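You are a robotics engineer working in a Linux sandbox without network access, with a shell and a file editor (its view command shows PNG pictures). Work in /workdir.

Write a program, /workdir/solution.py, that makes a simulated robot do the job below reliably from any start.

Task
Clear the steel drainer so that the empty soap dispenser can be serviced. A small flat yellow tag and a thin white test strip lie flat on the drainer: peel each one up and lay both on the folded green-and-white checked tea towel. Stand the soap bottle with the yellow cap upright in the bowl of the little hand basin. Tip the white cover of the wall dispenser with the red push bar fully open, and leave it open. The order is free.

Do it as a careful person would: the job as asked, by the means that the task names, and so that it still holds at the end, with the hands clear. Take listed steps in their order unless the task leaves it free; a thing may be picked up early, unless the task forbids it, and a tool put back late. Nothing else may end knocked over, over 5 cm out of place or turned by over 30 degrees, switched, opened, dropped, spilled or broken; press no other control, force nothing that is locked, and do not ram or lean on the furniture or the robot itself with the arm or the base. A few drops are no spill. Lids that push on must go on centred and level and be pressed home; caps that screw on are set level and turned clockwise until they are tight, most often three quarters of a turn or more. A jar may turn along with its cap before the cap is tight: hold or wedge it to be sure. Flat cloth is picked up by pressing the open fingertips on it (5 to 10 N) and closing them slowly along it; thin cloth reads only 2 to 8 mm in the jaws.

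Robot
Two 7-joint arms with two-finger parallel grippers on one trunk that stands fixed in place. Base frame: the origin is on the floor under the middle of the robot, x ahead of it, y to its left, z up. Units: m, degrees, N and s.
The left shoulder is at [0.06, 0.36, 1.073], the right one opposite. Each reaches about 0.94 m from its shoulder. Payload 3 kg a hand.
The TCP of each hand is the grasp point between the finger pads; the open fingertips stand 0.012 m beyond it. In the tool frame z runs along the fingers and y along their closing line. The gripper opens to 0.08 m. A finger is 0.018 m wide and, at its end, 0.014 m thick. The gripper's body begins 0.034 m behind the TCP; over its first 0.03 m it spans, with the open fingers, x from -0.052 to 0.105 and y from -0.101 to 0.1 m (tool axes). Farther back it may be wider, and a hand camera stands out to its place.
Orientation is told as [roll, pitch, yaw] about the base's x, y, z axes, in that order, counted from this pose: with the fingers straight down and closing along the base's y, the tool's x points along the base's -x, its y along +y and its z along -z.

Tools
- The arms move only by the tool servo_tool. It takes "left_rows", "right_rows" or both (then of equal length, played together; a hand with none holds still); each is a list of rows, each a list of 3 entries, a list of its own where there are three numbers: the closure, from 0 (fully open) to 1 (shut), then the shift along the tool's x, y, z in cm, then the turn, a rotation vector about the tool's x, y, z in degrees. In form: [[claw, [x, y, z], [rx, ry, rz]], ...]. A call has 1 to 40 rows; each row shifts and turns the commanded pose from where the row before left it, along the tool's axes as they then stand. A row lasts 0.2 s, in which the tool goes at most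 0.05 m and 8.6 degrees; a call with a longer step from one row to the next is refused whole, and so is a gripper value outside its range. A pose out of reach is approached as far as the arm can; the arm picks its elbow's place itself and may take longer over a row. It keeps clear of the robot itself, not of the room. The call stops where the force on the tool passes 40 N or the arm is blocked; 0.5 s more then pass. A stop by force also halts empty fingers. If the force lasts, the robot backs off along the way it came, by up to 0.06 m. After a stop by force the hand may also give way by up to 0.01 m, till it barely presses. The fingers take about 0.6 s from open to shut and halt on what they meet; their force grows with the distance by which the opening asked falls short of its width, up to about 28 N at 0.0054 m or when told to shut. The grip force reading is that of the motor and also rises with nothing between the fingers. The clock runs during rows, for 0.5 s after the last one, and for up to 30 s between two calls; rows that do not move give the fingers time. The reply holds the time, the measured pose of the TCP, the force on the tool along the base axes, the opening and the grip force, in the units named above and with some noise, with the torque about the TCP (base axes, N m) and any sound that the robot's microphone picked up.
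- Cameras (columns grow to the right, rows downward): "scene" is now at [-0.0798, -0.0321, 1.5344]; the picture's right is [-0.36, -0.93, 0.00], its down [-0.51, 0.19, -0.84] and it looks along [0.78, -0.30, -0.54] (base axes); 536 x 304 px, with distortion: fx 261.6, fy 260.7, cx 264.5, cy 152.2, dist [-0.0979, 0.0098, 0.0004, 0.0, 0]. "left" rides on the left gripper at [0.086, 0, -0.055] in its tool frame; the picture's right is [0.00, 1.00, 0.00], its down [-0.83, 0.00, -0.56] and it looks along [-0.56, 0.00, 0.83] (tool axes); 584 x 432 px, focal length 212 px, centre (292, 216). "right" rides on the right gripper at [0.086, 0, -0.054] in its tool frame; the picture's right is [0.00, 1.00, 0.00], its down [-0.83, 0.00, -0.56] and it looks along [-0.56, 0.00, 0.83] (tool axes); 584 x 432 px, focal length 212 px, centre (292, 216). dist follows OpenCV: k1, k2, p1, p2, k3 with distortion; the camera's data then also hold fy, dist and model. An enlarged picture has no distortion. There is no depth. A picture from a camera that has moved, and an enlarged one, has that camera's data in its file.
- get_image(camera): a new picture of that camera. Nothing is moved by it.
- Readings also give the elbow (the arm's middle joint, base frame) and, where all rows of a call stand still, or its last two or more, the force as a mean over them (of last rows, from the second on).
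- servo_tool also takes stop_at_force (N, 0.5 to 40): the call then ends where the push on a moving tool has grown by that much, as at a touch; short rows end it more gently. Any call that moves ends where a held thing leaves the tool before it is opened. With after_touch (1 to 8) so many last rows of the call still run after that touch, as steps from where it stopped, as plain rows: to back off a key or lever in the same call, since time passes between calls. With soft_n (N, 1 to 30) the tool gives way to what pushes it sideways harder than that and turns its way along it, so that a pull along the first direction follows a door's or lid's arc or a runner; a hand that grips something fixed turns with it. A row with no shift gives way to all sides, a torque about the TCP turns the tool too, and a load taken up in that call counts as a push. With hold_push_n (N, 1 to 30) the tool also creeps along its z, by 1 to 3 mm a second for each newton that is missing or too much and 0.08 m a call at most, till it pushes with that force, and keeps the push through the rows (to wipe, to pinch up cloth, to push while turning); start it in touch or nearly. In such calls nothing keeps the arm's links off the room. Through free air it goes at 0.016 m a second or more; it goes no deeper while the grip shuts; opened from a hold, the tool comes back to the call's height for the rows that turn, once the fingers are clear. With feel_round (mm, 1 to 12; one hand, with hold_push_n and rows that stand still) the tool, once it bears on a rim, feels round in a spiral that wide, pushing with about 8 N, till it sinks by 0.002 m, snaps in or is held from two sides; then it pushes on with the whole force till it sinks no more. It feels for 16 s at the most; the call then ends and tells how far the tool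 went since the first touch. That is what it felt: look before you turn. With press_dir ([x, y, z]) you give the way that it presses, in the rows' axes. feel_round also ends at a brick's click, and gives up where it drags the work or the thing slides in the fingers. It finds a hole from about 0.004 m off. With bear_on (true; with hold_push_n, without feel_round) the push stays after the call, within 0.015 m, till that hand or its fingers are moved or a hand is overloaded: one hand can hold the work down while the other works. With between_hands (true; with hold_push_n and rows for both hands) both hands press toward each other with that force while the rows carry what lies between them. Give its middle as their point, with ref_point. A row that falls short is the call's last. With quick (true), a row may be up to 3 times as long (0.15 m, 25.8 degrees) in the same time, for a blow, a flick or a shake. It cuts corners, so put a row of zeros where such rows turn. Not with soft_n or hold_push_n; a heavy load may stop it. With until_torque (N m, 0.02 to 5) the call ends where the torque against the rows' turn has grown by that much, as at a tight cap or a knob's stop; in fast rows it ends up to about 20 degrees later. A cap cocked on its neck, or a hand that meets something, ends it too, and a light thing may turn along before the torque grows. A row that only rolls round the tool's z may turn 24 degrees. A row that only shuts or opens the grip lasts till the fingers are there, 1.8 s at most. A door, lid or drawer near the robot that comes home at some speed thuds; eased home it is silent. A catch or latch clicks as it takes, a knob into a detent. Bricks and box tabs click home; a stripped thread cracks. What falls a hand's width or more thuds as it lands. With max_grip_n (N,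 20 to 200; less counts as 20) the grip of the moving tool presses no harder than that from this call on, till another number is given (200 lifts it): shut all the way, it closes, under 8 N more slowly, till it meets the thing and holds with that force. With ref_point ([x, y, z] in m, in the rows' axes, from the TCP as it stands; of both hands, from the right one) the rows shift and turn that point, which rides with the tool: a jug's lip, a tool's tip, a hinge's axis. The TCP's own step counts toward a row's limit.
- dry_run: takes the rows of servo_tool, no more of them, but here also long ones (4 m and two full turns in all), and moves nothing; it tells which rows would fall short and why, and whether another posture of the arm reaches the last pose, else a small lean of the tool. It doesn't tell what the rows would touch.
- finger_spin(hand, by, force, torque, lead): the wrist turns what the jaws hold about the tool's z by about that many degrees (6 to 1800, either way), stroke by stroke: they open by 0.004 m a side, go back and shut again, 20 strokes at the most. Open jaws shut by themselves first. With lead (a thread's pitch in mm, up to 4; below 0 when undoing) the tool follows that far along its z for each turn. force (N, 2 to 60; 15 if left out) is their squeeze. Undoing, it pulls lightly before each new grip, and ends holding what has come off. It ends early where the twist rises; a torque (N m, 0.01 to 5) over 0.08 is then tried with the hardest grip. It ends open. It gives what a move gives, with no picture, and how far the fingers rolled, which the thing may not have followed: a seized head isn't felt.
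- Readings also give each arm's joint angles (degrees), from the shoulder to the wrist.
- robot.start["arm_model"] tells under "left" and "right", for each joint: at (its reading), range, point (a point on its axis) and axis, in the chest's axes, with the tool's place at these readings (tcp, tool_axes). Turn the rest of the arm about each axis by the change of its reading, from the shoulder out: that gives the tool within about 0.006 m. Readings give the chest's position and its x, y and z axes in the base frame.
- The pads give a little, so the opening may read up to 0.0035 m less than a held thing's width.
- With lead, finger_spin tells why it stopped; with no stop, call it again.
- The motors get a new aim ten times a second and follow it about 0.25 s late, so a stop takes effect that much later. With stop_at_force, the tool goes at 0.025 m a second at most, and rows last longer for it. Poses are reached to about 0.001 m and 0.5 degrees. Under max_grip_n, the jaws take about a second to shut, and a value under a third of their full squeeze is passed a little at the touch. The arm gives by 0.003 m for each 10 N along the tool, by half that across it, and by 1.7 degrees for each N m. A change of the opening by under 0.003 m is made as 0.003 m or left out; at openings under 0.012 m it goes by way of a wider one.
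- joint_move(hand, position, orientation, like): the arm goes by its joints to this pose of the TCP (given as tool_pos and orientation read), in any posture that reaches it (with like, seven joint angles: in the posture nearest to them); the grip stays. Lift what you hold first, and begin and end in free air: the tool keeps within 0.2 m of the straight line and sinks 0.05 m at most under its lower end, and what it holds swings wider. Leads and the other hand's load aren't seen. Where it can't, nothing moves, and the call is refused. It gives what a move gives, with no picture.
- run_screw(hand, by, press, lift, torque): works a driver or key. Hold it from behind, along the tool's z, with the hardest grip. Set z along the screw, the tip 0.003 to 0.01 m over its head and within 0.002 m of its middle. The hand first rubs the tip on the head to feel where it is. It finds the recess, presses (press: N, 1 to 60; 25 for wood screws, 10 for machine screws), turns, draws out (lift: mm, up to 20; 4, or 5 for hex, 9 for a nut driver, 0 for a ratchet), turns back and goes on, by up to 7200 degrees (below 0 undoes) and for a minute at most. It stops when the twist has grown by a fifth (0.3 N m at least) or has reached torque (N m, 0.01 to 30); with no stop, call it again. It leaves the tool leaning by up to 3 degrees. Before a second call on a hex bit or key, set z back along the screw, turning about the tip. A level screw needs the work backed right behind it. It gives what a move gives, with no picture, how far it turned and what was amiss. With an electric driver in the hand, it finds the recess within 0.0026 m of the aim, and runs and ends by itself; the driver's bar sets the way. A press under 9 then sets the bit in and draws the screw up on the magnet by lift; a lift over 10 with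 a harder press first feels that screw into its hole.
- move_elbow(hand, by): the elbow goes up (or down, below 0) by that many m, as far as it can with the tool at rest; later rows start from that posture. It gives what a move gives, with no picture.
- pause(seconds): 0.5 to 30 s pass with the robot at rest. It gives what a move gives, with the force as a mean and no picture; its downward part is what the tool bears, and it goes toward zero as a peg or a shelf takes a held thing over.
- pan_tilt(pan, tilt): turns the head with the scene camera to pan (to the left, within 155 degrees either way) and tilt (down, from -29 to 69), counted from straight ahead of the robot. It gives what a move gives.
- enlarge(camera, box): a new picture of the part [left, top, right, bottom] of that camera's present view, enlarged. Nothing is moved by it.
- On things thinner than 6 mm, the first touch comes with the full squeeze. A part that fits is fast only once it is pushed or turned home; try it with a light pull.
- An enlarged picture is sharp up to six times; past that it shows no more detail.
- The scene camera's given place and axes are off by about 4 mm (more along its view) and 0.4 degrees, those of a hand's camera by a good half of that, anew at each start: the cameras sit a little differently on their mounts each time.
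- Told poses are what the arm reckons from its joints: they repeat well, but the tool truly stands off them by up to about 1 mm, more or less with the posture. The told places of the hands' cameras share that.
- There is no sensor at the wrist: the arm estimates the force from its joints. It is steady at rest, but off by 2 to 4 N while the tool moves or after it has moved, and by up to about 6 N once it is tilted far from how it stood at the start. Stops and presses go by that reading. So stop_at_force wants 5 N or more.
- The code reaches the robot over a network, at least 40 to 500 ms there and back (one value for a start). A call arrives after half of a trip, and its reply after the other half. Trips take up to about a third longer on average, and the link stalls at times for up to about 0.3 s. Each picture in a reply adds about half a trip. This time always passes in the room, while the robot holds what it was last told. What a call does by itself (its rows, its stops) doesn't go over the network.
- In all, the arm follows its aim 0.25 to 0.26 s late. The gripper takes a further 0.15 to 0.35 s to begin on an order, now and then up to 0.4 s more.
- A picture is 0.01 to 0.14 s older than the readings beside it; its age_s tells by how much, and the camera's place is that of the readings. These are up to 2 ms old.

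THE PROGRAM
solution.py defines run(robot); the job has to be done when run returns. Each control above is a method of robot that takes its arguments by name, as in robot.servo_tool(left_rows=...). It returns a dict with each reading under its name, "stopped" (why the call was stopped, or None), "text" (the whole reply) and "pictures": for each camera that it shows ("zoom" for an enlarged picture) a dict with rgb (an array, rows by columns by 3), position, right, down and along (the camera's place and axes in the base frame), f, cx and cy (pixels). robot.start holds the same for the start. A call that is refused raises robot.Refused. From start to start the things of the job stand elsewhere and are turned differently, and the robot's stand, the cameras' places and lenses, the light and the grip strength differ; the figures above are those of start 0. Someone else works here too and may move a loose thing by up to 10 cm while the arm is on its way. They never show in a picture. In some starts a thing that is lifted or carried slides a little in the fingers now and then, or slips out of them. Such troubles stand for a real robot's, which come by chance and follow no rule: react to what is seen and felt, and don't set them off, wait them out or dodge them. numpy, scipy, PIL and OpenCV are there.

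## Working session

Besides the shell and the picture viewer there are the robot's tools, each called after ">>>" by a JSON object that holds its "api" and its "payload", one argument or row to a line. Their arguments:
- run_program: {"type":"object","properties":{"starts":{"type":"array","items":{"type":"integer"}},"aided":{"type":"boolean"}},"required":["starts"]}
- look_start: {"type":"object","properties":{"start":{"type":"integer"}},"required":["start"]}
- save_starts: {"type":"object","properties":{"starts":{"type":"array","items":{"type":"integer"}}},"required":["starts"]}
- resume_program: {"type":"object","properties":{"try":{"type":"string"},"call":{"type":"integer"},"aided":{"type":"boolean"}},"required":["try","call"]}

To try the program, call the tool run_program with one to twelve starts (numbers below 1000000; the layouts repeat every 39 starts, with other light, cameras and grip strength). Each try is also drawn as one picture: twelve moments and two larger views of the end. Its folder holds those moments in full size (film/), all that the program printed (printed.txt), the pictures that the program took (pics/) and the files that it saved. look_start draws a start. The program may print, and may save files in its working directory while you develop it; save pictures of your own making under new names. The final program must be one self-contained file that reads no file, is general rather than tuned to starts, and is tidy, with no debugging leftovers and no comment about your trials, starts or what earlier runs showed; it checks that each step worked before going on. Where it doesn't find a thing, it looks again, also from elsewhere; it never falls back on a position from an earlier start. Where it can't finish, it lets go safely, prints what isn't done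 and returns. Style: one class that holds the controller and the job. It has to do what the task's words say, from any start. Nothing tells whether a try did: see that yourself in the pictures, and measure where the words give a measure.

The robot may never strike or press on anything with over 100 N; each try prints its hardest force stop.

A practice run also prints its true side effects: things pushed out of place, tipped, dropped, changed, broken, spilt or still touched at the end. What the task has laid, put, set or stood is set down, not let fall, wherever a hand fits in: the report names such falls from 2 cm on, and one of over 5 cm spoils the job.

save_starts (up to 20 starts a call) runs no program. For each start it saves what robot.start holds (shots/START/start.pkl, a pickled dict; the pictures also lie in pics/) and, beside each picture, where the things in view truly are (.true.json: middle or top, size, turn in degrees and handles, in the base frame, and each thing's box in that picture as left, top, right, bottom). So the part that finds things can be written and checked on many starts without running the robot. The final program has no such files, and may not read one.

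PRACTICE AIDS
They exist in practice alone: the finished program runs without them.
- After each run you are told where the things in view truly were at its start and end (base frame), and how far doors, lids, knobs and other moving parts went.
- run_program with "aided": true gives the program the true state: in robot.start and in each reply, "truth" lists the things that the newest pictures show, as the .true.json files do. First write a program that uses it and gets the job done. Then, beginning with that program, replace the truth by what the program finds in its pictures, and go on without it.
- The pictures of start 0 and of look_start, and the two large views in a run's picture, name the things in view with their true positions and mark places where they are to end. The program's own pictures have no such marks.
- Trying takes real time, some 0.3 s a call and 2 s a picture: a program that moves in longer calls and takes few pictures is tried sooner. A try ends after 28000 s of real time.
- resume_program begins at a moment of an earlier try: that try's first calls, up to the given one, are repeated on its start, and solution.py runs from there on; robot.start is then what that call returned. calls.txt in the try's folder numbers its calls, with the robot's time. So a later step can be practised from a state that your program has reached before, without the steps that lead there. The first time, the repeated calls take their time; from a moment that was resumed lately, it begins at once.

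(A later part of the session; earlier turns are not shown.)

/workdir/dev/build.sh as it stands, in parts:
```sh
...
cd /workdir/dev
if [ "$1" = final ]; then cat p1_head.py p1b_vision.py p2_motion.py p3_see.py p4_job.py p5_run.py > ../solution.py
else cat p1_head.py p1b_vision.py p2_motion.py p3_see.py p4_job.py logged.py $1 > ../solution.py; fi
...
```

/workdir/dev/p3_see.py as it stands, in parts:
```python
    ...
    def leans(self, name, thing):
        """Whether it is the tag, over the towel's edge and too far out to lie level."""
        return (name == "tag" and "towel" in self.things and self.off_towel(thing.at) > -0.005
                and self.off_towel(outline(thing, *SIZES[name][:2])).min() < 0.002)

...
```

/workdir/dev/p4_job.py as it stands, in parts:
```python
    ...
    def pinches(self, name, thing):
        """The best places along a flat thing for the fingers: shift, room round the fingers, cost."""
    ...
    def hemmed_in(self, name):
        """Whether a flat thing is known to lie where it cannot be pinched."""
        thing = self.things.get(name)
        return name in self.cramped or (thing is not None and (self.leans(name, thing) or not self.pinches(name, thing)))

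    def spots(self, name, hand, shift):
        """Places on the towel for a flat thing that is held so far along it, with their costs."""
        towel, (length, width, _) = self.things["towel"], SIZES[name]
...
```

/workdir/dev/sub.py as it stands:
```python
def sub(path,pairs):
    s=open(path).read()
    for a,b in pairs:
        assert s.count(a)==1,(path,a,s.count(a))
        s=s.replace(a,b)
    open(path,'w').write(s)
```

```bash
cd /workdir/dev; cat p1b_vision.py; cat logged.py; cat p5_run.py; cat leantest.py
```

```text
# ---------------------------------------------------------------------- finding things in pictures

def project(view, points):
    local = (points - view["position"]) @ view["axes"]
    return view["f"] * local[..., :2] / np.maximum(local[..., 2:], 1e-3) + [view["cx"], view["cy"]]


def sights(view, pixels):
    """The lines of sight through pixels."""
    flat = (np.asarray(pixels, float) - [view["cx"], view["cy"]]) / view["f"]
    return unit(np.concatenate([flat, np.ones_like(flat[..., :1])], -1) @ view["axes"].T)


def shades(rgb):
    """Measures of colour whose contrasts depend on neither the exposure nor the colour cast."""
    r, g, b = np.log(np.moveaxis(rgb, -1, 0) + np.float32(10))
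    return {"yellow": (r + g) / 2 - b, "green": g - r, "white": b, "red": r - g - abs(g - b), "blue": b - r}


def edge(shade, contrast, weight, start, end, count, margin, reverse=0.0):
    """A clue across a straight edge that has the thing to its left."""
    points = np.linspace(start, end, 2 * count + 1)[1::2]
    out = margin * unit([end[1] - start[1], start[0] - end[0]])
    return Clue(shade, contrast, reverse, weight, points - out, points + out)


def silhouette(sections, eye, count, margin):
    """Points inside and outside a lying solid's outline, as the eye sees it at the level of its axis."""
    ways = heading(np.radians(np.arange(15, 360, 30)))[:, :2]
    solid = np.array([(x, *(radius * way + np.sign(way) * (np.array(size) / 2 - radius)))
                      for x, *size, radius in sections for way in ways])
    flat = eye[:2] + (solid - eye)[:, :2] * eye[2] / (eye[2] - solid[:, 2:])
    hull = cv2.convexHull(np.float32(flat))[:, 0]
    hull = np.vstack([hull, hull[:1]])
    along = np.append(0, np.cumsum(np.linalg.norm(np.diff(hull, axis=0), axis=1)))
    marks = np.array([np.interp(np.linspace(0, along[-1], count + 1), along, side) for side in hull.T]).T
    points, out = (marks[1:] + marks[:-1]) / 2, margin * unit(np.diff(marks, axis=0))[:, ::-1] * [1, -1]
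    return points - out, points + out


def clues(name, margin, eye):
    """What a thing looks like from above, probed so far to either side of its edges."""
    if name == FALLEN:
        cap, body = silhouette(CAP, eye, 12, margin), silhouette(BODY, eye, 48, margin)
        return [Clue("yellow", 0.35, 0, 0.4, *cap),
                *[Clue("white", 0.15, 1, 0.05, *part) for part in zip(*(np.split(side, 12) for side in body))]]
    if name == "bottle":
        rim = heading(np.radians(np.arange(24) * 15 - 37.5))[:, :2].reshape(4, 6, 2)
        return [Clue("yellow", 0.35, 0, 0.25, arc * (CAP_WIDTH / 2 - margin), arc * (CAP_WIDTH / 2 + margin))
                for arc in rim]
    if name == "towel":
        spots, cells = (np.array(list(product(np.arange(-last, last + 1), repeat=2))) * CHECK for last in (2, 1.5))
        ways = CHECK / 2 * np.array([(1, 0), (0, 1), (-1, 0), (0, -1)])
        return ([Clue("green", 0.1, 0, 0.375, spots, spots + np.where(spots > 0, -way, way)) for way in ways[:2]]
                + [Clue("white", 0.09, 0, 0.0625, cells, cells + way) for way in ways])
    x, y = np.array(SIZES[name][:2]) / 2
    if name in ("tag", LEANING):
        corners = [(x, -y), (x, y), (-x, y), (-x, -y), (x, -y)]
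        return [edge("yellow", 0.45, 0.25, a, b, 5, margin) for a, b in zip(corners, corners[1:])]
    pad, half = x - STRIP_PAD, -STRIP_PAD / 2
    tip = [(pad, -y), (x, -y), (x, y), (pad, y), (pad, -y)]
    shaft = [(pad, y), (half, y), (-x, y), (-x, -y), (half, -y), (pad, -y)]
    return ([edge("yellow", 0.2, 0.1, a, b, 2, margin) for a, b in zip(tip, tip[1:])]
            + [edge("white", 0.1, 0.12, a, b, count, margin, 0.7)
               for a, b, count in zip(shaft, shaft[1:], (6, 6, 2, 6, 6))])


def match(view, name, around, radius, yaws, step):
    """How well a thing fits the picture at the places of a level grid: scores, best yaws, places."""
    height, thickness = LOOKS[name].height, LOOKS[name].thickness
    count, border = int(radius / step), int((SIZES[name][0] * 0.6 + SIZES[name][1] * 0.2 + 0.02) / step)
    ticks = np.arange(-count - border, count + border + 1) * step
    grid = np.stack(np.broadcast_arrays(ticks[:, None], ticks, height), -1) + around
    sight = around + height * UP - view["position"]
    rgb = cv2.GaussianBlur(view["rgb"], (0, 0), 0.3 + 0.4 * step * view["f"] / np.linalg.norm(sight))
    pixels = project(view, grid).astype(np.float32)
    top = cv2.remap(rgb.astype(np.float32), pixels, None, cv2.INTER_LINEAR)
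    maps = shades(top)
    maps["green"] = cv2.dilate(maps["green"], np.ones((3, 3)))              # the towel's check is wavy,
    maps["green"][(maps["yellow"] > 0.9) | (top[..., 0] > 240)] = np.nan    # and the tag or glare may hide it
    for values in maps.values():
        values[cv2.remap(view["free"], pixels, None, cv2.INTER_NEAREST) == 0] = np.nan
    ground = dict(maps, white=np.where(top[..., 2] > GLARE, np.nan, maps["white"]))
    skew = thickness / 2 * sight[:2] / sight[2]

    def window(values, offset):
        i, j = border + np.clip(np.round(offset / step).astype(int), -border, border)
        return values[i:i + 2 * count + 1, j:j + 2 * count + 1]

    scores = np.zeros((len(yaws), 2 * count + 1, 2 * count + 1), np.float32)
    for score, yaw in zip(scores, yaws):
        R = turn(2, yaw)[:2, :2]
        for clue in clues(name, 1.6 * step, -sight @ turn(2, yaw)):
            total, hidden = np.float32(0), np.float32(0)
            for inner, outer in zip(clue.inner @ R.T, clue.outer @ R.T):
                grown = skew * np.sign((outer - inner) @ skew)
                rise = window(maps[clue.shade], inner + grown) - window(ground[clue.shade], outer + grown)
                seen = np.tanh(rise / clue.contrast)
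                total, hidden = total + np.where(np.isnan(seen), 0, seen), hidden + np.isnan(seen)
            total = np.maximum(total, -clue.reverse * total) + HIDDEN * hidden
            score += clue.weight * np.log(np.maximum(total / len(clue.inner), 0.05))
    return np.exp(scores.max(0)), yaws[scores.argmax(0)], window(grid, np.zeros(2)) - height * UP


def candidates(view, name, around, radius):
    """The likeliest places of a thing near a point, each with its score, best first."""
    look = LOOKS[name]
    score, yaw, at = match(view, name, around, radius, np.radians(np.arange(0, look.period, look.swing)), look.step)
    peaks = np.argwhere(score == cv2.dilate(score, np.ones((11, 11))))
    peaks = peaks[np.argsort(-score[tuple(peaks.T)])[:8]]
    return [(score[i, j], Thing(at[i, j], yaw[i, j])) for i, j in peaks]


def sharpen(view, name, thing):
    """The exact place of a thing that was roughly found."""
    look = LOOKS[name]
    yaws = thing.yaw + np.radians(look.swing) * np.linspace(-1, 1, 11)
    score, yaw, at = match(view, name, thing.at, 2.5 * look.step, yaws, look.step / 3)
    best = np.unravel_index(score.argmax(), score.shape)
    return Thing(at[best], yaw[best])


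def mount_error(view, pose):
    """Where a hand's camera truly is, against its told place, by the edges of its open fingers' pads."""
    edges = np.concatenate([np.linspace(a, b, 11)[2:-2] for a, b in zip(PAD_EDGE, PAD_EDGE[1:])])
    bright = cv2.GaussianBlur(shades(view["rgb"])["white"], (0, 0), 0.8)
    best = np.zeros(3)
    for reach in (0.012, 0.0015):
        offsets = best + np.array(list(product(np.linspace(-reach, reach, 21), repeat=3)))
        score = 0
        for side in (-1, 1):
            points = pose[0] + (edges * [1, side, 1] - offsets[:, None]) @ pose[1].T
            pixels = project(view, points).astype(np.float32)
            finger, pad = (cv2.remap(bright, pixels + np.float32([aside, 0]), None, cv2.INTER_LINEAR)
                           for aside in (2 * side, -2 * side))
            score += np.tanh((finger - pad) / 0.6).mean(-1) / 2
        best = offsets[score.argmax()]
    return best, score.max()


def patches(view, colour):
    """The outlines of the red or the blue patches in a picture, largest first."""
    rgb = cv2.GaussianBlur(view["rgb"].astype(np.float32), (0, 0), 0.7)
    excess = rgb @ np.float32([1, -1, 0] if colour == "red" else [-1, 0, 1])
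    _, labels, stats, _ = cv2.connectedComponentsWithStats(np.uint8(shades(rgb)[colour] > 0.4))
    found = []
    for k in 1 + np.argsort(-stats[1:, cv2.CC_STAT_AREA])[:6]:
        if stats[k, cv2.CC_STAT_AREA] > 40:
            near = cv2.dilate(np.uint8(labels == k), np.ones((5, 5))) > 0
            inside = near & (excess > np.percentile(excess[labels == k], 30) / 2)
            found.append(max(cv2.findContours(np.uint8(inside), cv2.RETR_EXTERNAL, cv2.CHAIN_APPROX_SIMPLE)[0],
                             key=cv2.contourArea)[:, 0].astype(float))
    return found


def misfit(view, corners, patch):
    """By how many pixels the silhouette of a solid stands out over a patch, all round."""
    ways = heading(np.radians(np.arange(0, 360, 15)))[:, :2].T
    return (project(view, corners) @ ways).max(0) - (patch @ ways).max(0) - 0.3


def matching(view, colour, corners):
    """The patch of this colour, if there is one, that has the size of a solid and lies about where it does."""
    size = np.ptp(project(view, corners), axis=0).max()
    misses = [(misfit(view, corners, patch) / size, patch) for patch in patches(view, colour)]
    return [patch for miss, patch in misses
            if np.abs(miss).max() < 0.5 and np.abs(miss + np.roll(miss, len(miss) // 2)).max() < 0.2][:1]


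def displacement(view, solids):
    """How far coloured solids (colour and corners) stand off their places in a picture, or None."""
    seen = [(corners, patch) for colour, corners in solids for patch in matching(view, colour, corners)]
    if not seen:
        return None

    def misses(shift):
        return np.concatenate([shift[2:] / 0.003] + [misfit(view, corners + shift, patch) for corners, patch in seen])

    return least_squares(misses, np.zeros(3), x_scale=0.001, loss="soft_l1").x


def red_bar(angle):
    """The red bar's corners when the cover is so far open."""
    return HINGE + (BAR - HINGE) @ turn(1, angle).T


def bar_pair(view):
    """Where the red and the blue push bar are, if both are in the picture: the room's origin and yaw."""
    def place(patch):
        sight = sights(view, (patch.min(0) + patch.max(0)) / 2)
        return view["position"] + sight * (BAR[:, 2].mean() - view["position"][2]) / sight[2]

    best, least = None, 0.08
    for red, blue in product(patches(view, "red"), patches(view, "blue")):
        apart = place(red) - place(blue)
        yaw = np.arctan2(-apart[0], apart[1])
        origin = (place(red) - turn(2, yaw) @ BAR.mean(0)) * [1, 1, 0]
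        miss = max(np.abs(misfit(view, origin + bar @ turn(2, yaw).T, patch)).mean() / np.ptp(patch, axis=0).max()
                   for bar, patch in ((BAR, red), (BAR + TO_BLUE_BAR, blue)))
        if miss < least:
            best, least = (origin, yaw), miss
    return best


def squareness(view):
    """The small turn (a rotation vector) from the frame's axes to the straight edges in a picture."""
    lines = cv2.createLineSegmentDetector().detect(cv2.cvtColor(view["rgb"], cv2.COLOR_RGB2GRAY))[0].reshape(-1, 2, 2)
    lengths = np.linalg.norm(lines[:, 0] - lines[:, 1], axis=-1)
    ends, lengths = sights(view, lines[lengths > 12]), lengths[lengths > 12]
    normals, slack = unit(np.cross(ends[:, 0], ends[:, 1])), 0.003 + 0.4 / lengths

    def misses(swing):
        return np.abs(normals @ Rotation.from_rotvec(swing).as_matrix()).min(-1) / slack

    start = min((yaw * UP for yaw in np.linspace(-0.2, 0.2, 81)), key=lambda swing: np.log1p(misses(swing) ** 2).sum())
    return least_squares(lambda swing: np.append(misses(swing), swing[:2] / 0.007), start,
                         loss="cauchy", x_scale=0.01).x


import time, pickle, traceback
np.set_printoptions(precision=4, suppress=True, linewidth=200)
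NAMES=dict(tag='plastic code tag',strip='sanitiser test stick',towel='folded tea towel',bottle='hand soap refill'); NAMES[FALLEN]='hand soap refill'
LOG=open('log.txt','w')
def log(*a): print(*a,file=LOG,flush=True)
_print=print
class Dev(Job):
    def __init__(self, robot):
        super().__init__(robot); self.th={}; self.note(robot.start); self.data=[]; self.kind='start'; self.flags=[]
    def note(self,d):
        for t in d.get('truth') or []: self.th[t['name']]=t
    def flag(self,s): self.flags.append(s); log('FLAG',s)
    def call(self,control,**a):
        try: d=super().call(control,**a)
        except self.robot.Refused as e:
            self.flag('refused %s %s'%(control,str(e)[:80])); raise
        self.note(d)
        h=a.get('hand') or ('left' if 'left_rows' in a else 'right' if 'right_rows' in a else None)
        if h and control!='dry_run':
            ex=[l for l in d['text'].split('\n') if not l.startswith(('left_','right_','t:','chest','head','right joints allow','left joints allow'))]
            ex=[e for e in ex if not e.startswith('stops so far')]; ex=[e[:60]+'..' if 'changed by as much' in e else e for e in ex]
            dq=''; clr=self.clearance(h,self.joints(h)[None],True)[0]
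            if 'like' in a:
                de=np.linalg.norm(self.links(h,self.joints(h))[0]-self.links(h,np.radians(a['like']))[0],axis=1).max()
                dq=' dq %.0f de %.3f'%(np.abs(np.array(a['like'])-d[h+'_joint angles']).max(),de)
                if de>0.035: dq+=' like %s'%np.round(a['like']).astype(int).tolist(); self.flag('leg off %.0f cm clr %.3f'%(100*de,clr))
            log('  t%.1f'%d['t'],control[:5],h[0],self.pose(h)[0],'q',np.round(d[h+'_joint angles']).astype(int).tolist(),'F',np.round(np.array(d[h+'_force'])@self.axes,1),'g',d[h+'_finger_gap'],d[h+'_finger_force'],'clr %.3f'%clr+dq,*ex)
        if control in('get_image','enlarge'):
            for cam,pic in (d.get('pictures') or {}).items():
                p=dict(pic); p['rgb']=cv2.imencode('.png',np.ascontiguousarray(pic['rgb']))[1]
                self.data.append(dict(kind=self.kind,cam=cam,pic=p,truth=dict(self.th),seen=[t['name'] for t in d.get('truth') or []],state={k:v for k,v in self.state.items() if k not in('pictures','truth')},gap=dict(self.gap),
                    origin=self.origin,axes=self.axes,mounts=dict(self.mounts),things={k:tuple(v) for k,v in self.things.items()},pushed=getattr(self,'pushed',0.0)))
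        return d
    def view(self,picture,camera,carrier):
        if self.data: self.data[-1]['carrier']=carrier
        return super().view(picture,camera,carrier)
    def true(self,name):
        t=self.th.get(NAMES[name])
        if t is None: return None
        p=self.in_room(t['centre']); p[2]=t['foot_top_z'][0]; yaw=np.radians(t['yaw'])-np.arctan2(self.axes[1,0],self.axes[0,0])
        if name==FALLEN:
            if t['tilt']<60: return None
            a=getattr(self,'pushed',0.0); yaw=a+wrap(yaw+np.pi/2-a,np.pi); p[2]=DRAINER_Z
        if name=='towel': p=p-0.008*heading(yaw+np.pi/2)
        return Thing(p,yaw)
    def err(self,name,thing):
        t=self.true(name)
        if t is None: return ''
        return 'err %s %.0f'%(np.round(1000*(thing.at-t.at)).astype(int),0 if name=='bottle' else np.degrees(wrap(thing.yaw-t.yaw,np.radians(min(180,LOOKS[name].period)))))
    def room_err(self):
        c=self.th.get('hand soap dispenser cover')
        if not c: return ''
        a=unit(c['axis'])@self.axes
        return 'room err %s yaw %.2f'%(np.round(-1000*self.in_room(c['pivot'])[:2],1),np.degrees(np.arctan2(a[0],a[1])))
    def find_room(self):
        self.kind='room'; super().find_room(); log('ROOM',self.room_err(),{k:np.round(1000*v,1) for k,v in self.mounts.items()}); self.room=self.room_err()
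    def refine_room(self,hand):
        self.kind='refine'; super().refine_room(hand); log('REFINED',self.room_err()); self.room+=' -> '+self.room_err()[9:].split('yaw')[0]
    def read_cover(self,view):
        super().read_cover(view); log('COVER #%d %.1f true'%(len(self.data)-1,np.degrees(self.cover)),self.th.get('hand soap dispenser cover',{}).get('now'))
    def recognise(self,view,name,around,radius):
        self.data[-1].setdefault('asked',[]).append((name,around,radius))
        r=super().recognise(view,name,around,radius)
        log('    see #%d'%(len(self.data)-1),self.data[-1]['cam'],name,'NONE' if r is None else '%.2f %s %.0f %s'%(r[0],r[1].at.round(3),np.degrees(r[1].yaw),self.err(name,r[1])),'all',self.last)
        t=self.true(name)
        if r is not None and t is not None and np.linalg.norm(r[1].at-t.at)>0.02: self.flag('false %s %.2f #%d'%(name,r[0],len(self.data)-1))
        return r
    def sightings(self,view,name,around,radius):
        r=super().sightings(view,name,around,radius); self.last=[round(float(s),2) for s,_ in r[:3]]; return r
    def touch_down(self,hand,pose):
        r=super().touch_down(hand,pose); log('TOUCH',r); return r
    def choose(self,options,*a,**k):
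        t0=time.time(); r=super().choose(options,*a,**k)
        log('PLAN',None if r is None else '%s cost %.2f'%(r['hand'],r['cost']),'%.1fs'%(time.time()-t0)); return r
    def survey(self):
        self.kind='survey'; t0=time.time(); super().survey()
        log('SURVEY',{n:(t.at.round(3).tolist(),round(np.degrees(t.yaw)),self.err(n,t)) for n,t in self.things.items()},np.degrees(self.cover),self.vouched,'real %.0f'%(time.time()-t0))
    def search(self,name):
        self.flag('search '+name); self.kind='search'; super().search(name)
    def slide(self,name):
        self.flag('slide '+name); super().slide(name)
    def work(self,name):
        t0=time.time(); log('=== WORK',name); self.kind=name
        try: super().work(name)
        except Trouble as e: log('TROUBLE',e); raise
        finally: log('=== END',name,'real %.0f'%(time.time()-t0),{n:self.th.get(NAMES[n],{}).get('tilt') for n in NAMES})
def run(robot):
    j=Dev(robot); j.room=''
    try: j.run()
    finally:
        pickle.dump(j.data,open('data.pkl','wb')); print(j.room,'|',j.flags)


def run(robot):
    Job(robot).run()
import sys,glob,numpy as np,time
from multiprocessing import Pool
from replay import *
def one(run):
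    out=[]
    try: D=load(run)
    except Exception: return out
    for i,d in enumerate(D):
        asked=[a for a in d.get('asked',[]) if a[0]=='tag']
        if not asked or 'towel' not in d['things'] or 'carrier' not in d and d['cam'] not in S.HANDS: continue
        j,v=job(d); t=true(j,d,'tag')
        if t is None: continue
        for name,around,radius in asked:
            if np.linalg.norm((j.things['towel'].at-around)[:2])>1.5*radius+0.11: continue
            r=j.recognise(v,name,around,radius)
            out.append((run,i,d['cam'],None if r is None else round(float(r[0]),2),r is not None and bool(j.leans(name,r[1])),d['truth'][NAMES['tag']]['tilt'],round(1000*float(j.off_towel(t.at)))))
    return out
if __name__=='__main__':
    runs=[r.split('/')[-2] for r in sorted(glob.glob('/workdir/runs/0[2-6]*/data.pkl'))]
    with Pool(2) as p: R=sum(p.map(one,runs,1),[])
    print(len(R)); [print(r) for r in R if r[4] or r[5]>5]
```

```bash
cd /workdir/dev; cat p2_motion.py
```

```text
class Job:
    """Sees, plans and moves; each step is checked, and tried again if it went wrong."""

    def __init__(self, robot):
        self.robot = robot
        self.state = robot.start
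        self.random = np.random.default_rng(0)
        self.gap = {hand: FULL_GAP for hand in HANDS}
        self.boxes = dict(FURNITURE, bottle=OVER_DRAINER)
        self.rest = {hand: self.joints(hand) for hand in HANDS}
        self.busy = set(HANDS)      # the arms that are not at rest
        self.eye = robot.start["pictures"]["scene"]["position"]
        self.bars_axes = None       # the head's axes when it faces the dispensers
        self.mounts = {camera: np.zeros(3) for camera in ("scene", *HANDS)}     # how far off the cameras sit
        self.things = {}
        self.vouched = set()        # the things whose places a hand's camera has seen
        self.tries = Counter()      # how often each step has been begun
        self.cover = 0.0            # how far the cover is open
        self.cramped = set()        # flat things that the fingers did not get down beside
        self.begun, self.spoilt = None, []      # the pose from which the last step began; those of failed ones
        self.origin, self.axes = np.zeros(3), np.eye(3)     # the room frame in the base frame

    # ------------------------------------------------------------------ readings

    def call(self, control, **arguments):
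        reply = getattr(self.robot, control)(**arguments)
        if "left_tool_pos" in reply:
            self.state = reply
        return reply

    def in_room(self, point):
        return (np.asarray(point) - self.origin) @ self.axes

    def joints(self, hand):
        return np.radians(self.state[hand + "_joint angles"])

    def pose(self, hand):
        R = Rotation.from_euler("xyz", self.state[hand + "_orientation"], degrees=True).as_matrix()
        return self.in_room(self.state[hand + "_tool_pos"]), self.axes.T @ R @ FINGERS_DOWN

    def opening(self, hand):
        return self.state[hand + "_finger_gap"]

    # ------------------------------------------------------------------ kinematics

    @staticmethod
    def side(hand):
        return -1 if hand == "left" else 1

    def shoulder(self, hand):
        return self.in_room(SHOULDER * [1, self.side(hand), 1])

    def links(self, hand, q):
        """Origins and axes of the seven links; the last one's are the tool's."""
        R, axes = self.axes.T, []
        for i in range(7):
            R = R @ (turn(1, q[..., i]) if i % 2 else turn(2, self.side(hand) * q[..., i]))
            axes.append(R)
        shoulder = np.broadcast_to(self.shoulder(hand), R.shape[:-1])
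        elbow = shoulder + axes[2] @ UPPER_ARM
        wrist = elbow + axes[3] @ FOREARM
        tcp = wrist + axes[5] @ WRIST_TO_TCP
        return np.stack([shoulder] * 3 + [elbow, wrist, wrist, tcp], -2), np.stack(axes, -3)

    def postures(self, hand, pose, count=16):
        """Up to so many sets of joint angles that put the tool at this pose."""
        side = self.side(hand)
        q7 = np.arange(Q_MIN[6], Q_MAX[6], np.radians(1.5))
        R6 = pose[1] @ turn(2, -side * q7)
        reach = pose[0] - R6 @ WRIST_TO_TCP - self.shoulder(hand)
        a, b = np.linalg.norm(UPPER_ARM), np.linalg.norm(FOREARM)
        straight = np.arctan2(UPPER_ARM[0], UPPER_ARM[2]) - np.arctan2(FOREARM[0], FOREARM[2])
        with np.errstate(invalid="ignore"):
            q4 = straight + np.arccos(((reach ** 2).sum(-1) - a * a - b * b) / (2 * a * b))
            from4, from6 = turn(1, -q4) @ UPPER_ARM + FOREARM, np.einsum("nij,ni->nj", R6, reach)
            twist = np.arcsin(-from6[:, 1] / from4[:, 0])
        found = []
        for q5 in (twist, wrap(np.pi - twist)):
            q6 = np.arctan2(from4[:, 0] * np.cos(q5), from4[:, 2]) - np.arctan2(from6[:, 0], from6[:, 2])
            q6 = wrap(q6 - np.pi / 2) + np.pi / 2
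            R3 = self.axes @ R6 @ turn(1, -q6) @ turn(2, -q5) @ turn(1, -q4)
            for s in (1, -1):
                q1 = np.arctan2(s * R3[:, 1, 2], s * R3[:, 0, 2])
                q2 = s * np.arccos(np.clip(R3[:, 2, 2], -1, 1))
                q3 = np.arctan2(s * R3[:, 2, 1], -s * R3[:, 2, 0])
                found.append(np.stack([side * q1, q2, side * q3, q4, side * q5, q6, q7], -1))
        q = np.concatenate(found)
        q = q[self.play(q) > np.radians(8)]
        if len(q) > count:
            along = np.cumsum(np.minimum(np.linalg.norm(np.diff(q, axis=0, prepend=q[:1]), axis=1), 0.5))
            q = q[np.unique(np.searchsorted(along, np.linspace(0, along[-1], count)))]
        return q

    @staticmethod
    def play(q):
        """How far the joints are from their ends, and the elbow from being straight."""
        ends = np.minimum(q - Q_MIN, Q_MAX - q).min(-1)
        return np.minimum(ends, q[..., 3] - np.radians(34))

    def follow(self, hand, q, p, R):
        """The joint angles that the servo goes to from q for a nearby pose, and by what it misses."""
        for _ in range(3):
            origins, axes = self.links(hand, q)
            spin = np.stack([axes[:, i, :, 1] if i % 2 else self.side(hand) * axes[:, i, :, 2]
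                             for i in range(7)], 1)
            J = np.concatenate([np.cross(spin, origins[:, 6:] - origins), 0.3 * spin], -1)
            miss = np.concatenate([p - origins[:, 6], 0.15 * np.cross(axes[:, 6], R, axis=1).sum(-1)], -1)
            soft = np.radians(25)
            relief = 0.15 * (np.maximum(Q_MIN + soft - q, 0) - np.maximum(q - Q_MAX + soft, 0))
            rest = miss - np.einsum("nji,nj->ni", J, relief)
            gain = np.linalg.solve(J.transpose(0, 2, 1) @ J + 2e-5 * np.eye(6), rest[..., None])
            q = q + np.clip(relief + (J @ gain)[..., 0], -0.3, 0.3)
        return q, np.linalg.norm(miss, axis=-1)

    def balls(self, hand, q):
        """The middles of the balls that cover the arm."""
        origins, axes = self.links(hand, q)
        link = BALLS[:, 0].astype(int)
        offsets = BALLS[:, 1:4] * [1, self.side(hand), 1]
        return origins[..., link, :] + (axes[..., link, :, :] @ offsets[..., None])[..., 0]

    def clearance(self, hand, q, at_work=False, ignore=()):
        """The least distance of the arm from the furniture and the rest of the robot.

        At work the fingers are meant to touch things, and the other arm stands at rest.
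        """
        count = len(BALLS) - (FINGER_BALLS if at_work else 0)
        centres, radii = self.balls(hand, q)[:, :count].astype(np.float32), BALLS[:count, 4]
        least = np.full(len(q), np.inf)
        for name, box in self.boxes.items():
            if name not in ignore:
                low, high = np.float32(box[0::2]), np.float32(box[1::2])
                out = centres - np.clip(centres, low, high)
                gaps = np.sqrt(np.einsum("nbi,nbi->nb", out, out)) - radii
                least = np.minimum(least, gaps[:, SHOULDER_BALLS:].min(-1))

        def apart(points, sizes, others, other_sizes):
            squares = ((points ** 2).sum(-1)[..., None] + (others ** 2).sum(-1)[..., None, :]
                       - 2 * points @ np.swapaxes(others, -1, -2))
            return (np.sqrt(np.abs(squares)) - sizes[:, None] - other_sizes).min((-1, -2))

        other = HANDS[hand == "left"]
        other_q = self.rest[other] if at_work else self.joints(other)
        body = np.vstack([self.balls(other, other_q), self.in_room(MAST[:, :3]),
                          self.shoulder(other) - 0.17 * UP])
        body_radii = np.concatenate([BALLS[:, 4], MAST[:, 3], [0.08]])
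        mount = centres[:, :SHOULDER_BALLS].mean(1, keepdims=True) - 0.15 * UP
        own = np.concatenate([centres[:, :UPPER_ARM_BALLS], mount], 1)
        own_radii = np.append(radii[:UPPER_ARM_BALLS], 0.075)
        wrist = slice(FIRST_WRIST_BALL, None)
        return np.minimum.reduce([least, apart(centres, radii, body, body_radii) - 0.03,
                                  apart(centres[:, wrist], radii[wrist], own, own_radii)])

    # ------------------------------------------------------------------ planning

    def rehearse(self, hand, q, ways, ignore=()):
        """Least clearance and joint play of the arm along ways (lists of poses), one from each q."""
        distinct = {id(way): way for way in ways}
        index = np.array([list(distinct).index(id(way)) for way in ways])
        room, play = self.clearance(hand, q, True, ignore), self.play(q)
        q = q.copy()
        for leg in range(1, len(ways[0])):
            count = max(steps(way[leg - 1], way[leg], 0.035, 0.2) for way in distinct.values())
            poses = [between(way[leg - 1], way[leg], count) for way in distinct.values()]
            p, R = (np.array([pose[k] for pose in poses]) for k in (0, 1))
            for i in range(count):
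                alive = np.flatnonzero((room > 0) & (play > 0))
                if not len(alive):
                    return room, play
                q[alive], miss = self.follow(hand, q[alive], p[index[alive], i], R[index[alive], i])
                room[alive] = np.minimum(room[alive], self.clearance(hand, q[alive], True, ignore))
                play[alive] = np.minimum(play[alive], np.where(miss < 0.001, self.play(q[alive]), -1))
        return room, play

    def choose(self, options, ignore=(), from_here=False):
        """The best of the options (dicts with hand, way and cost) and the posture to begin it in."""
        best, best_cost = None, np.inf
        for option, pose in product(options, self.spoilt):
            option["cost"] += steps(option["way"][0], pose, 0.06, 0.2) == 1
        options = sorted(options, key=lambda option: option["cost"])
        options = [option for option in options if self.within_reach(option["hand"], option["way"])]
        for first in range(0, len(options), 24):
            if options[first]["cost"] > best_cost - 0.15:
                break
            for hand in HANDS:
                pairs = [(option, q) for option in options[first:first + 24] if option["hand"] == hand
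                         for q in ([self.joints(hand)] if from_here else self.postures(hand, option["way"][0]))]
                if not pairs:
                    continue
                q = np.array([pair[1] for pair in pairs])
                room, play = self.rehearse(hand, q, [pair[0]["way"] for pair in pairs], ignore)
                cost = (np.array([pair[0]["cost"] for pair in pairs])
                        + 4 * np.clip(1 - room / 0.03, 0, 1) ** 2 + 0.5 * np.clip(1 - room / 0.08, 0, 1)
                        + 3 * np.clip(1 - play / np.radians(24), 0, 1) ** 2
                        + 2 * np.clip(-np.radians(35) - q[:, 1], 0, None)
                        + 0.08 * np.linalg.norm(q - self.joints(hand), axis=1))
                cost[(room < 0.004) | (play < np.radians(5))] = np.inf
                k = np.argmin(cost)
                if cost[k] < best_cost:
                    best, best_cost = dict(pairs[k][0], q=q[k]), cost[k]
        return best

    def within_reach(self, hand, way):
        """A quick test that the arm is long enough for all poses of a way."""
        for p, R in way:
            flange = p - WRIST_TO_TCP[2] * R[:, 2] - self.shoulder(hand)
            along = flange @ R[:, 2]
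            across = np.sqrt(max(flange @ flange - along ** 2, 0)) + WRIST_TO_TCP[0]
            if np.hypot(along, across) > 0.716:
                return False
        return True

    def route(self, hand, goal):
        """Postures that lead clear of everything from the present one to the goal."""
        start = self.joints(hand)
        ends = np.array([start, goal])
        end_room = self.clearance(hand, ends)

        def free(a, b):
            q = a + np.linspace(0, 1, 2 + int(np.abs(b - a).max() / 0.04))[:, None] * (b - a)
            near = end_room - 0.003 + 0.08 * np.linalg.norm(q[:, None] - ends, axis=-1)
            return (self.clearance(hand, q) >= np.minimum(near.min(-1), 0.045)).all()

        def trace(tree, k):
            return [] if k is None else trace(tree, tree[k][1]) + [tree[k][0]]

        def extend(tree, target):
            k = int(np.argmin([np.linalg.norm(node[0] - target) for node in tree]))
            while True:
                distance = np.linalg.norm(target - tree[k][0])
                q = tree[k][0] + (target - tree[k][0]) * min(1, 0.6 / max(distance, 1e-9))
                if not free(tree[k][0], q):
                    return k, False
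                tree.append((q, k))
                k = len(tree) - 1
                if distance <= 0.6:
                    return k, True

        trees, path = ([(start, None)], [(goal, None)]), [start, goal] if free(start, goal) else None
        for attempt in range(1500):
            if path:
                break
            grown, other = trees[attempt % 2], trees[1 - attempt % 2]
            target = start + self.random.random() * (goal - start) + self.random.normal(0, 0.3 + attempt / 300, 7)
            k, _ = extend(grown, np.clip(target, Q_MIN + [0.3, 1.0, 0.3, 0.7, 0.3, 0.3, 0.3], Q_MAX - 0.3))
            m, joined = extend(other, grown[k][0])
            if joined:
                path = trace(grown, k) + trace(other, m)[-2::-1]
                path = path[::-1] if attempt % 2 else path
        if not path:
            raise Trouble(f"no free way for the {hand} arm")
        short, i = [start], 0
        while i < len(path) - 1:
            i = next((j for j in range(len(path) - 1, i + 1, -1) if free(path[i], path[j])), i + 1)
            short.append(path[i])
        return short

    # ------------------------------------------------------------------ moving

    def travel(self, hand, goal):
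        """Goes by the joints to a posture, in legs so short that the arm keeps to the planned way."""
        for longest in np.radians([26, 18, 12, 12]):
            path, stops = self.route(hand, goal), []
            for a, b in zip(path, path[1:]):
                q = np.linspace(a, b, 200)
                elbow, wrist, tool = -np.diff(self.links(hand, q)[0][:, (3, 4, 6), 2], axis=0).T
                sag = np.maximum(elbow, wrist) - np.maximum(tool, 0)
                legs = np.cumsum(np.maximum(np.abs(q[1] - q[0]).max(), sag / SAG) / longest)
                stops += list(q[1:][np.searchsorted(legs, np.linspace(0, legs[-1], 2 + int(legs[-1]))[1:])])
            if all(self.leg(hand, q) for q in stops):
                return
        raise Trouble(f"the {hand} arm does not reach the planned posture")

    def leg(self, hand, q):
        """One joint move; tells whether the arm came to the posture."""
        origins, axes = self.links(hand, q)
        R = self.axes @ axes[6] @ FINGERS_DOWN
        yaw = np.arctan2(R[1, 0], R[0, 0])
        R = turn(2, -yaw) @ R
        angles = np.degrees([np.arctan2(-R[1, 2], R[1, 1]), np.arctan2(-R[2, 0], R[0, 0]), yaw])
        try:
            reply = self.call("joint_move", hand=hand, position=(self.origin + self.axes @ origins[6]).tolist(),
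                              orientation=angles.tolist(), like=np.degrees(q).tolist())
        except self.robot.Refused:
            return False
        if reply["stopped"]:
            raise Trouble(f"the {hand} arm was stopped: {reply['stopped']}")
        return np.linalg.norm(self.links(hand, self.joints(hand))[0] - origins, axis=1).max() < 0.035

    def servo(self, hand, way, length=0.03, angle=0.1, **options):
        """Moves the tool through the poses in straight lines; tells why it was stopped, if it was."""
        claw = float(np.clip(1 - self.gap[hand] / FULL_GAP, 0, 1))
        rows, last = [], self.pose(hand)
        for pose in way:
            for p, R in zip(*between(last, pose, steps(last, pose, length, angle))):
                swing = Rotation.from_matrix(last[1].T @ R).as_rotvec(degrees=True)
                rows.append([claw, (100 * (p - last[0]) @ last[1]).tolist(), swing.tolist()])
                last = p, R
        for first in range(0, len(rows), 40):
            stopped = self.call("servo_tool", **{hand + "_rows": rows[first:first + 40]}, **options)["stopped"]
            if stopped:
                return stopped
        return None

    def glide(self, hand, way, length=0.03, angle=0.1):
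        """Moves the tool through free air and checks that it got there."""
        stopped = self.servo(hand, way, length, angle)
        if stopped or steps(self.pose(hand), way[-1], 0.006, 0.06) > 1:
            raise Trouble(f"the {hand} hand fell short ({stopped or 'out of reach'})")

    def set_gap(self, hand, gap, **options):
        self.gap[hand] = gap
        claw = float(np.clip(1 - gap / FULL_GAP, 0, 1))
        self.call("servo_tool", **{hand + "_rows": [[claw, [0, 0, 0], [0, 0, 0]]] * 2}, **options)
```

```bash
cd /workdir/dev; PYTHONPATH=. python - <<'E'
from sub import sub
sub('p4_job.py',[('''        thing = self.things.get(name)
        return name in self.cramped or (thing is not None and (self.leans(name, thing) or not self.pinches(name, thing)))
''','''        thing = self.things.get(name)
        if name in self.cramped or thing is None:
            return name in self.cramped
        return self.leans(name, thing) or not self.pinches(name, thing)
''')])
E
./build.sh exp.py
```

```text
1586 ../solution.py
```

>>> {"api": "run_program", "payload": {
  "starts": [3949,4,6,15,25,0],
  "aided": true
}}

```text
start 3949: the program ran to its end; ended at 364 s after 247 calls; force stops 0; side effects: none; picture: runs/071_start3949/film.png
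truly, at the start (base frame, m): plastic code tag middle [0.321, -0.002, 0.913], turned -65.0 degrees; folded tea towel middle [0.514, 0.377, 0.92], turned 124.0 degrees; sanitiser test stick middle [0.402, 0.056, 0.914], turned -108.0 degrees; hand soap refill middle [0.649, 0.022, 0.984], turned -7.0 degrees; hand soap dispenser cover middle [0.879, -0.308, 1.306], turned to 0.0 degrees (shut 0.0, open 85.0)
truly, at the end (base frame, m): plastic code tag middle [0.556, 0.381, 0.93], turned -71.0 degrees; folded tea towel middle [0.531, 0.341, 0.92], turned 126.0 degrees; sanitiser test stick middle [0.402, 0.056, 0.914], turned -108.0 degrees; hand soap refill middle [0.765, -0.413, 0.852], turned -50.0 degrees; hand soap dispenser cover middle [0.879, -0.308, 1.306], turned to 0.0 degrees (shut 0.0, open 85.0)
truly, parts that move: hand soap dispenser cover turns from 0 (shut) to 85 (open) degrees: 0 at the start, 0 to 0 on the way, 0 at the end; hand sanitiser dispenser cover turns from 0 (shut) to 85 (open) degrees: 0 at the start, 0 to 0 on the way, 0 at the end; hand sanitiser push bar slides from 0 (shut) to 12 (open) mm: -0 at the start, -0 to -0 on the way, -0 at the end; hand soap push bar slides from 0 (shut) to 12 (open) mm: -0 at the start, -0 to -0 on the way, -0 at the end
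Trouble: forced.
Trouble: forced.
Trouble: forced.
Trouble: the tag cannot be pinched where it lies.
The job is done.
room err [-4.1 -2.3] yaw -0.11 -> [0.5 0.1]  | ['drop: tilt 19 off 9', 'slide tag', '-> tilt 0 off 75 towel 0', 'drop: tilt 21 off 7', 'slide tag', '-> tilt 0 off 42 towel 1', 'drop: tilt 20 off 6', 'slide tag', '-> tilt 15 off 23 towel 1', 'slide tag', '-> tilt 13 off 68 towel 37', 'false towel 0.60 #46']

start 4: the program ran to its end; ended at 793 s after 481 calls; force stops 0; side effects: none; picture: runs/071_start4/film.png
truly, at the start (base frame, m): plastic code tag middle [0.554, 0.11, 0.913], turned 29.0 degrees; folded tea towel middle [0.851, -0.212, 0.92], turned -102.0 degrees; sanitiser test stick middle [0.509, -0.082, 0.914], turned 32.0 degrees; hand soap refill middle [0.656, -0.249, 0.984], turned -18.0 degrees; hand basin top [0.482, -0.604, 0.78], turned -135.0 degrees; hand soap dispenser cover middle [0.616, -0.627, 1.306], turned to 0.0 degrees (shut 0.0, open 85.0)
truly, at the end (base frame, m): plastic code tag middle [0.765, -0.197, 0.922], turned 78.0 degrees; folded tea towel middle [0.855, -0.212, 0.92], turned -102.0 degrees; sanitiser test stick middle [0.509, -0.082, 0.914], turned 32.0 degrees; hand soap refill middle [0.463, -0.62, 0.852], turned -54.0 degrees; hand soap dispenser cover middle [0.616, -0.627, 1.306], turned to 0.0 degrees (shut 0.0, open 85.0)
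truly, parts that move: hand soap dispenser cover turns from 0 (shut) to 85 (open) degrees: 0 at the start, 0 to 0 on the way, 0 at the end; hand soap push bar slides from 0 (shut) to 12 (open) mm: -0 at the start, -0 to -0 on the way, -0 at the end; hand sanitiser dispenser cover turns from 0 (shut) to 85 (open) degrees: 0 at the start, 0 to 0 on the way, 0 at the end; hand sanitiser push bar slides from 0 (shut) to 12 (open) mm: -0 at the start, -0 to -0 on the way, -0 at the end; right door of the right wall cupboard slides from 0 (shut) to 380 (open) mm: 0 at the start, 0 to 0 on the way, 0 at the end
Trouble: forced.
Trouble: forced.
Trouble: neither arm can take the tag.
Trouble: the hand does not see the tag where it was.
Trouble: neither arm can take the tag.
Trouble: neither arm can take the tag.
Trouble: the hand does not see the tag where it was.
Trouble: neither arm can take the tag.
Trouble: neither arm can take the tag.
Trouble: the hand does not see the tag where it was.
Trouble: neither arm can take the tag.
Trouble: the hand does not see the tag where it was.
Trouble: neither arm can take the tag.
Trouble: neither arm can take the tag.
Trouble: neither arm can take the tag.
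Trouble: the hand does not see the tag where it was.
Not done: lay the tag on the towel.
room err [ 3.5 -7.1] yaw -0.44 -> [0.1 1.6]  | ['drop: tilt 0 off 26', 'slide tag', '-> tilt 0 off 68 towel 0', 'drop: tilt 29 off 5', 'slide tag', '-> tilt 29 off 3 towel 1', 'slide tag', '-> tilt 29 off 4 towel 0', 'slide tag', '-> tilt 29 off 4 towel 0', 'slide tag', '-> tilt 28 off 5 towel 1', 'slide tag', '-> tilt 28 off 5 towel 0', 'slide tag', '-> tilt 28 off 5 towel 0', 'slide tag', '-> tilt 28 off 6 towel 0', 'slide tag', '-> tilt 28 off 6 towel 1', 'slide tag', '-> tilt 27 off 6 towel 0', 'slide tag', '-> tilt 27 off 6 towel 0', 'slide tag', '-> tilt 27 off 6 towel 0', 'slide tag', '-> tilt 27 off 6 towel 0', 'slide tag', '-> tilt 27 off 6 towel 1', 'slide tag', '-> tilt 26 off 8 towel 0']

start 6: the program ran to its end; ended at 442 s after 281 calls; force stops 0; side effects: none; picture: runs/071_start6/film.png
truly, at the start (base frame, m): plastic code tag middle [0.788, -0.054, 0.913], turned 90.0 degrees; folded tea towel middle [0.881, 0.327, 0.92], turned 86.0 degrees; sanitiser test stick middle [0.626, 0.18, 0.914], turned 42.0 degrees; hand soap refill middle [0.683, 0.034, 0.984], turned 34.0 degrees; hand basin top [0.623, -0.463, 0.78], turned -135.0 degrees; hand soap dispenser cover middle [0.757, -0.485, 1.306], turned to 0.0 degrees (shut 0.0, open 85.0)
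truly, at the end (base frame, m): plastic code tag middle [0.863, 0.331, 0.93], turned 11.0 degrees; folded tea towel middle [0.869, 0.3, 0.92], turned 89.0 degrees; sanitiser test stick middle [0.626, 0.18, 0.914], turned 42.0 degrees; hand soap refill middle [0.603, -0.481, 0.852], turned 1.0 degrees; hand soap dispenser cover middle [0.757, -0.485, 1.306], turned to 0.0 degrees (shut 0.0, open 85.0)
truly, parts that move: hand soap dispenser cover turns from 0 (shut) to 85 (open) degrees: 0 at the start, 0 to 0 on the way, 0 at the end; hand soap push bar slides from 0 (shut) to 12 (open) mm: -0 at the start, -0 to -0 on the way, -0 at the end; hand sanitiser dispenser cover turns from 0 (shut) to 85 (open) degrees: 0 at the start, 0 to 0 on the way, 0 at the end; hand sanitiser push bar slides from 0 (shut) to 12 (open) mm: -0 at the start, -0 to -0 on the way, -0 at the end
Trouble: forced.
Trouble: the left hand fell short (out of reach).
Trouble: the tag does not stay in place.
Trouble: forced.
Trouble: the tag cannot be pinched where it lies.
Trouble: the tag cannot be pinched where it lies.
Trouble: forced.
The job is done.
room err [3.9 3.8] yaw 0.13 -> [ 1.5 -0.4]  | ['drop: tilt 20 off 5', 'slide tag', '-> tilt 0 off 62 towel 0', 'slide tag', '-> tilt 0 off 60 towel 0', 'drop: tilt 0 off -4', 'slide tag', '-> tilt 20 off 8 towel 2', 'slide tag', '-> tilt 13 off 32 towel 2', 'slide tag', '-> tilt 0 off 75 towel 27', 'drop: tilt 0 off 1']

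start 15: the program ran to its end; ended at 223 s after 141 calls; force stops 0; side effects: none; picture: runs/071_start15/film.png
truly, at the start (base frame, m): plastic code tag middle [0.409, -0.245, 0.913], turned -57.0 degrees; folded tea towel middle [0.817, -0.12, 0.92], turned 167.0 degrees; sanitiser test stick middle [0.359, -0.144, 0.914], turned 90.0 degrees; hand soap refill middle [0.494, -0.033, 0.984], turned 78.0 degrees; hand basin top [0.411, -0.675, 0.78], turned -135.0 degrees; hand soap dispenser cover middle [0.545, -0.698, 1.306], turned to 0.0 degrees (shut 0.0, open 85.0)
truly, at the end (base frame, m): plastic code tag middle [0.757, -0.113, 0.93], turned -92.0 degrees; folded tea towel middle [0.789, -0.114, 0.92], turned 165.0 degrees; sanitiser test stick middle [0.359, -0.144, 0.914], turned 90.0 degrees; hand soap refill middle [0.39, -0.691, 0.852], turned 47.0 degrees; hand soap dispenser cover middle [0.545, -0.698, 1.306], turned to 0.0 degrees (shut 0.0, open 85.0)
truly, parts that move: hand soap dispenser cover turns from 0 (shut) to 85 (open) degrees: 0 at the start, 0 to 0 on the way, 0 at the end; hand soap push bar slides from 0 (shut) to 12 (open) mm: -0 at the start, -0 to -0 on the way, -0 at the end; hand sanitiser dispenser cover turns from 0 (shut) to 85 (open) degrees: 0 at the start, 0 to 0 on the way, 0 at the end; hand sanitiser push bar slides from 0 (shut) to 12 (open) mm: -0 at the start, -0 to -0 on the way, -0 at the end; valve plunger slides from 0 (shut) to 5 (open) mm: -0 at the start, -0 to -0 on the way, -0 at the end
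Trouble: forced.
The job is done.
room err [-0.8 10.6] yaw 0.51 -> [ 0.3 -0.1]  | ['drop: tilt 0 off -5', 'slide tag', 'false tag 0.93 #21', '-> tilt 0 off -27 towel 28']

start 25: the program ran to its end; ended at 267 s after 164 calls; force stops 0; side effects: none; picture: runs/071_start25/film.png
truly, at the start (base frame, m): plastic code tag middle [0.547, -0.19, 0.913], turned -45.0 degrees; folded tea towel middle [0.701, 0.194, 0.92], turned -155.0 degrees; sanitiser test stick middle [0.399, -0.192, 0.914], turned 164.0 degrees; hand soap refill middle [0.501, -0.04, 0.984], turned 163.0 degrees; hand soap dispenser cover middle [0.879, -0.408, 1.306], turned to 0.0 degrees (shut 0.0, open 85.0)
truly, at the end (base frame, m): plastic code tag middle [0.653, 0.136, 0.93], turned -55.0 degrees; folded tea towel middle [0.701, 0.195, 0.92], turned -155.0 degrees; sanitiser test stick middle [0.399, -0.192, 0.914], turned 164.0 degrees; hand soap refill middle [0.764, -0.512, 0.852], turned 130.0 degrees; hand soap dispenser cover middle [0.879, -0.408, 1.306], turned to 0.0 degrees (shut 0.0, open 85.0); hand sanitiser dispenser cover middle [0.879, -0.586, 1.306], turned to 0.0 degrees (shut 0.0, open 85.0); hand sanitiser push bar middle [0.841, -0.586, 1.18], slid to -0.0 (shut 0.0, open 0.012)
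truly, parts that move: hand soap dispenser cover turns from 0 (shut) to 85 (open) degrees: 0 at the start, 0 to 0 on the way, 0 at the end; hand sanitiser dispenser cover turns from 0 (shut) to 85 (open) degrees: 0 at the start, 0 to 0 on the way, 0 at the end; hand sanitiser push bar slides from 0 (shut) to 12 (open) mm: -0 at the start, -0 to -0 on the way, -0 at the end; hand soap push bar slides from 0 (shut) to 12 (open) mm: -0 at the start, -0 to -0 on the way, -0 at the end; sink tap spout turns from 0 (shut) to 88 (open) degrees: 0 at the start, 0 to 0 on the way, 0 at the end; sink tap lever turns from 0 (shut) to 30 (open) degrees: -0 at the start, -0 to -0 on the way, -0 at the end
Trouble: forced.
Trouble: the fingers did not get down beside the tag.
Trouble: forced.
The job is done.
room err [ 1.  -4.8] yaw -0.31 -> [-0.3 -1.1]  | ['drop: tilt 0 off 28', 'slide tag', '-> tilt 0 off 72 towel 0', 'drop: tilt 0 off -4', 'false tag 0.98 #32']

start 0: the program ran to its end; ended at 442 s after 321 calls; force stops 0; side effects: none; picture: runs/071_start0/film.png
truly, at the start (base frame, m): plastic code tag middle [0.655, 0.122, 0.913], turned -78.0 degrees; folded tea towel middle [0.759, -0.03, 0.92], turned -62.0 degrees; sanitiser test stick middle [0.767, 0.256, 0.914], turned 136.0 degrees; hand soap refill middle [0.849, -0.209, 0.984], turned -58.0 degrees; hand basin top [0.552, -0.534, 0.78], turned -135.0 degrees; hand soap dispenser cover middle [0.686, -0.556, 1.306], turned to 0.0 degrees (shut 0.0, open 85.0)
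truly, at the end (base frame, m): plastic code tag middle [0.722, -0.043, 0.93], turned -65.0 degrees; folded tea towel middle [0.758, -0.024, 0.92], turned -63.0 degrees; sanitiser test stick middle [0.767, 0.256, 0.914], turned 136.0 degrees; hand soap refill middle [0.533, -0.55, 0.852], turned -94.0 degrees; hand soap dispenser cover middle [0.686, -0.556, 1.306], turned to 0.0 degrees (shut 0.0, open 85.0)
truly, parts that move: hand soap dispenser cover turns from 0 (shut) to 85 (open) degrees: 0 at the start, 0 to 0 on the way, 0 at the end; hand sanitiser dispenser cover turns from 0 (shut) to 85 (open) degrees: 0 at the start, 0 to 0 on the way, 0 at the end; hand soap push bar slides from 0 (shut) to 12 (open) mm: -0 at the start, -0 to -0 on the way, -0 at the end; hand sanitiser push bar slides from 0 (shut) to 12 (open) mm: -0 at the start, -0 to -0 on the way, -0 at the end
Trouble: forced.
Trouble: the tag cannot be pinched where it lies.
Trouble: the tag cannot be pinched where it lies.
Trouble: forced.
Trouble: the tag cannot be pinched where it lies.
Trouble: forced.
Trouble: the tag cannot be pinched where it lies.
The job is done.
room err [-6.2 -1.1] yaw -0.04 -> [-0.9  0.3]  | ['drop: tilt 21 off 2', 'slide tag', '-> tilt 20 off 6 towel 1', 'slide tag', '-> tilt 0 off 44 towel 5', 'slide tag', '-> tilt 0 off 82 towel 0', 'drop: tilt 17 off 13', 'slide tag', '-> tilt 0 off 37 towel 0', 'slide tag', '-> tilt 0 off 81 towel 0', 'drop: tilt 20 off 8', 'slide tag', '-> tilt 14 off 27 towel 1', 'slide tag', '-> tilt 0 off 44 towel 1']
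```

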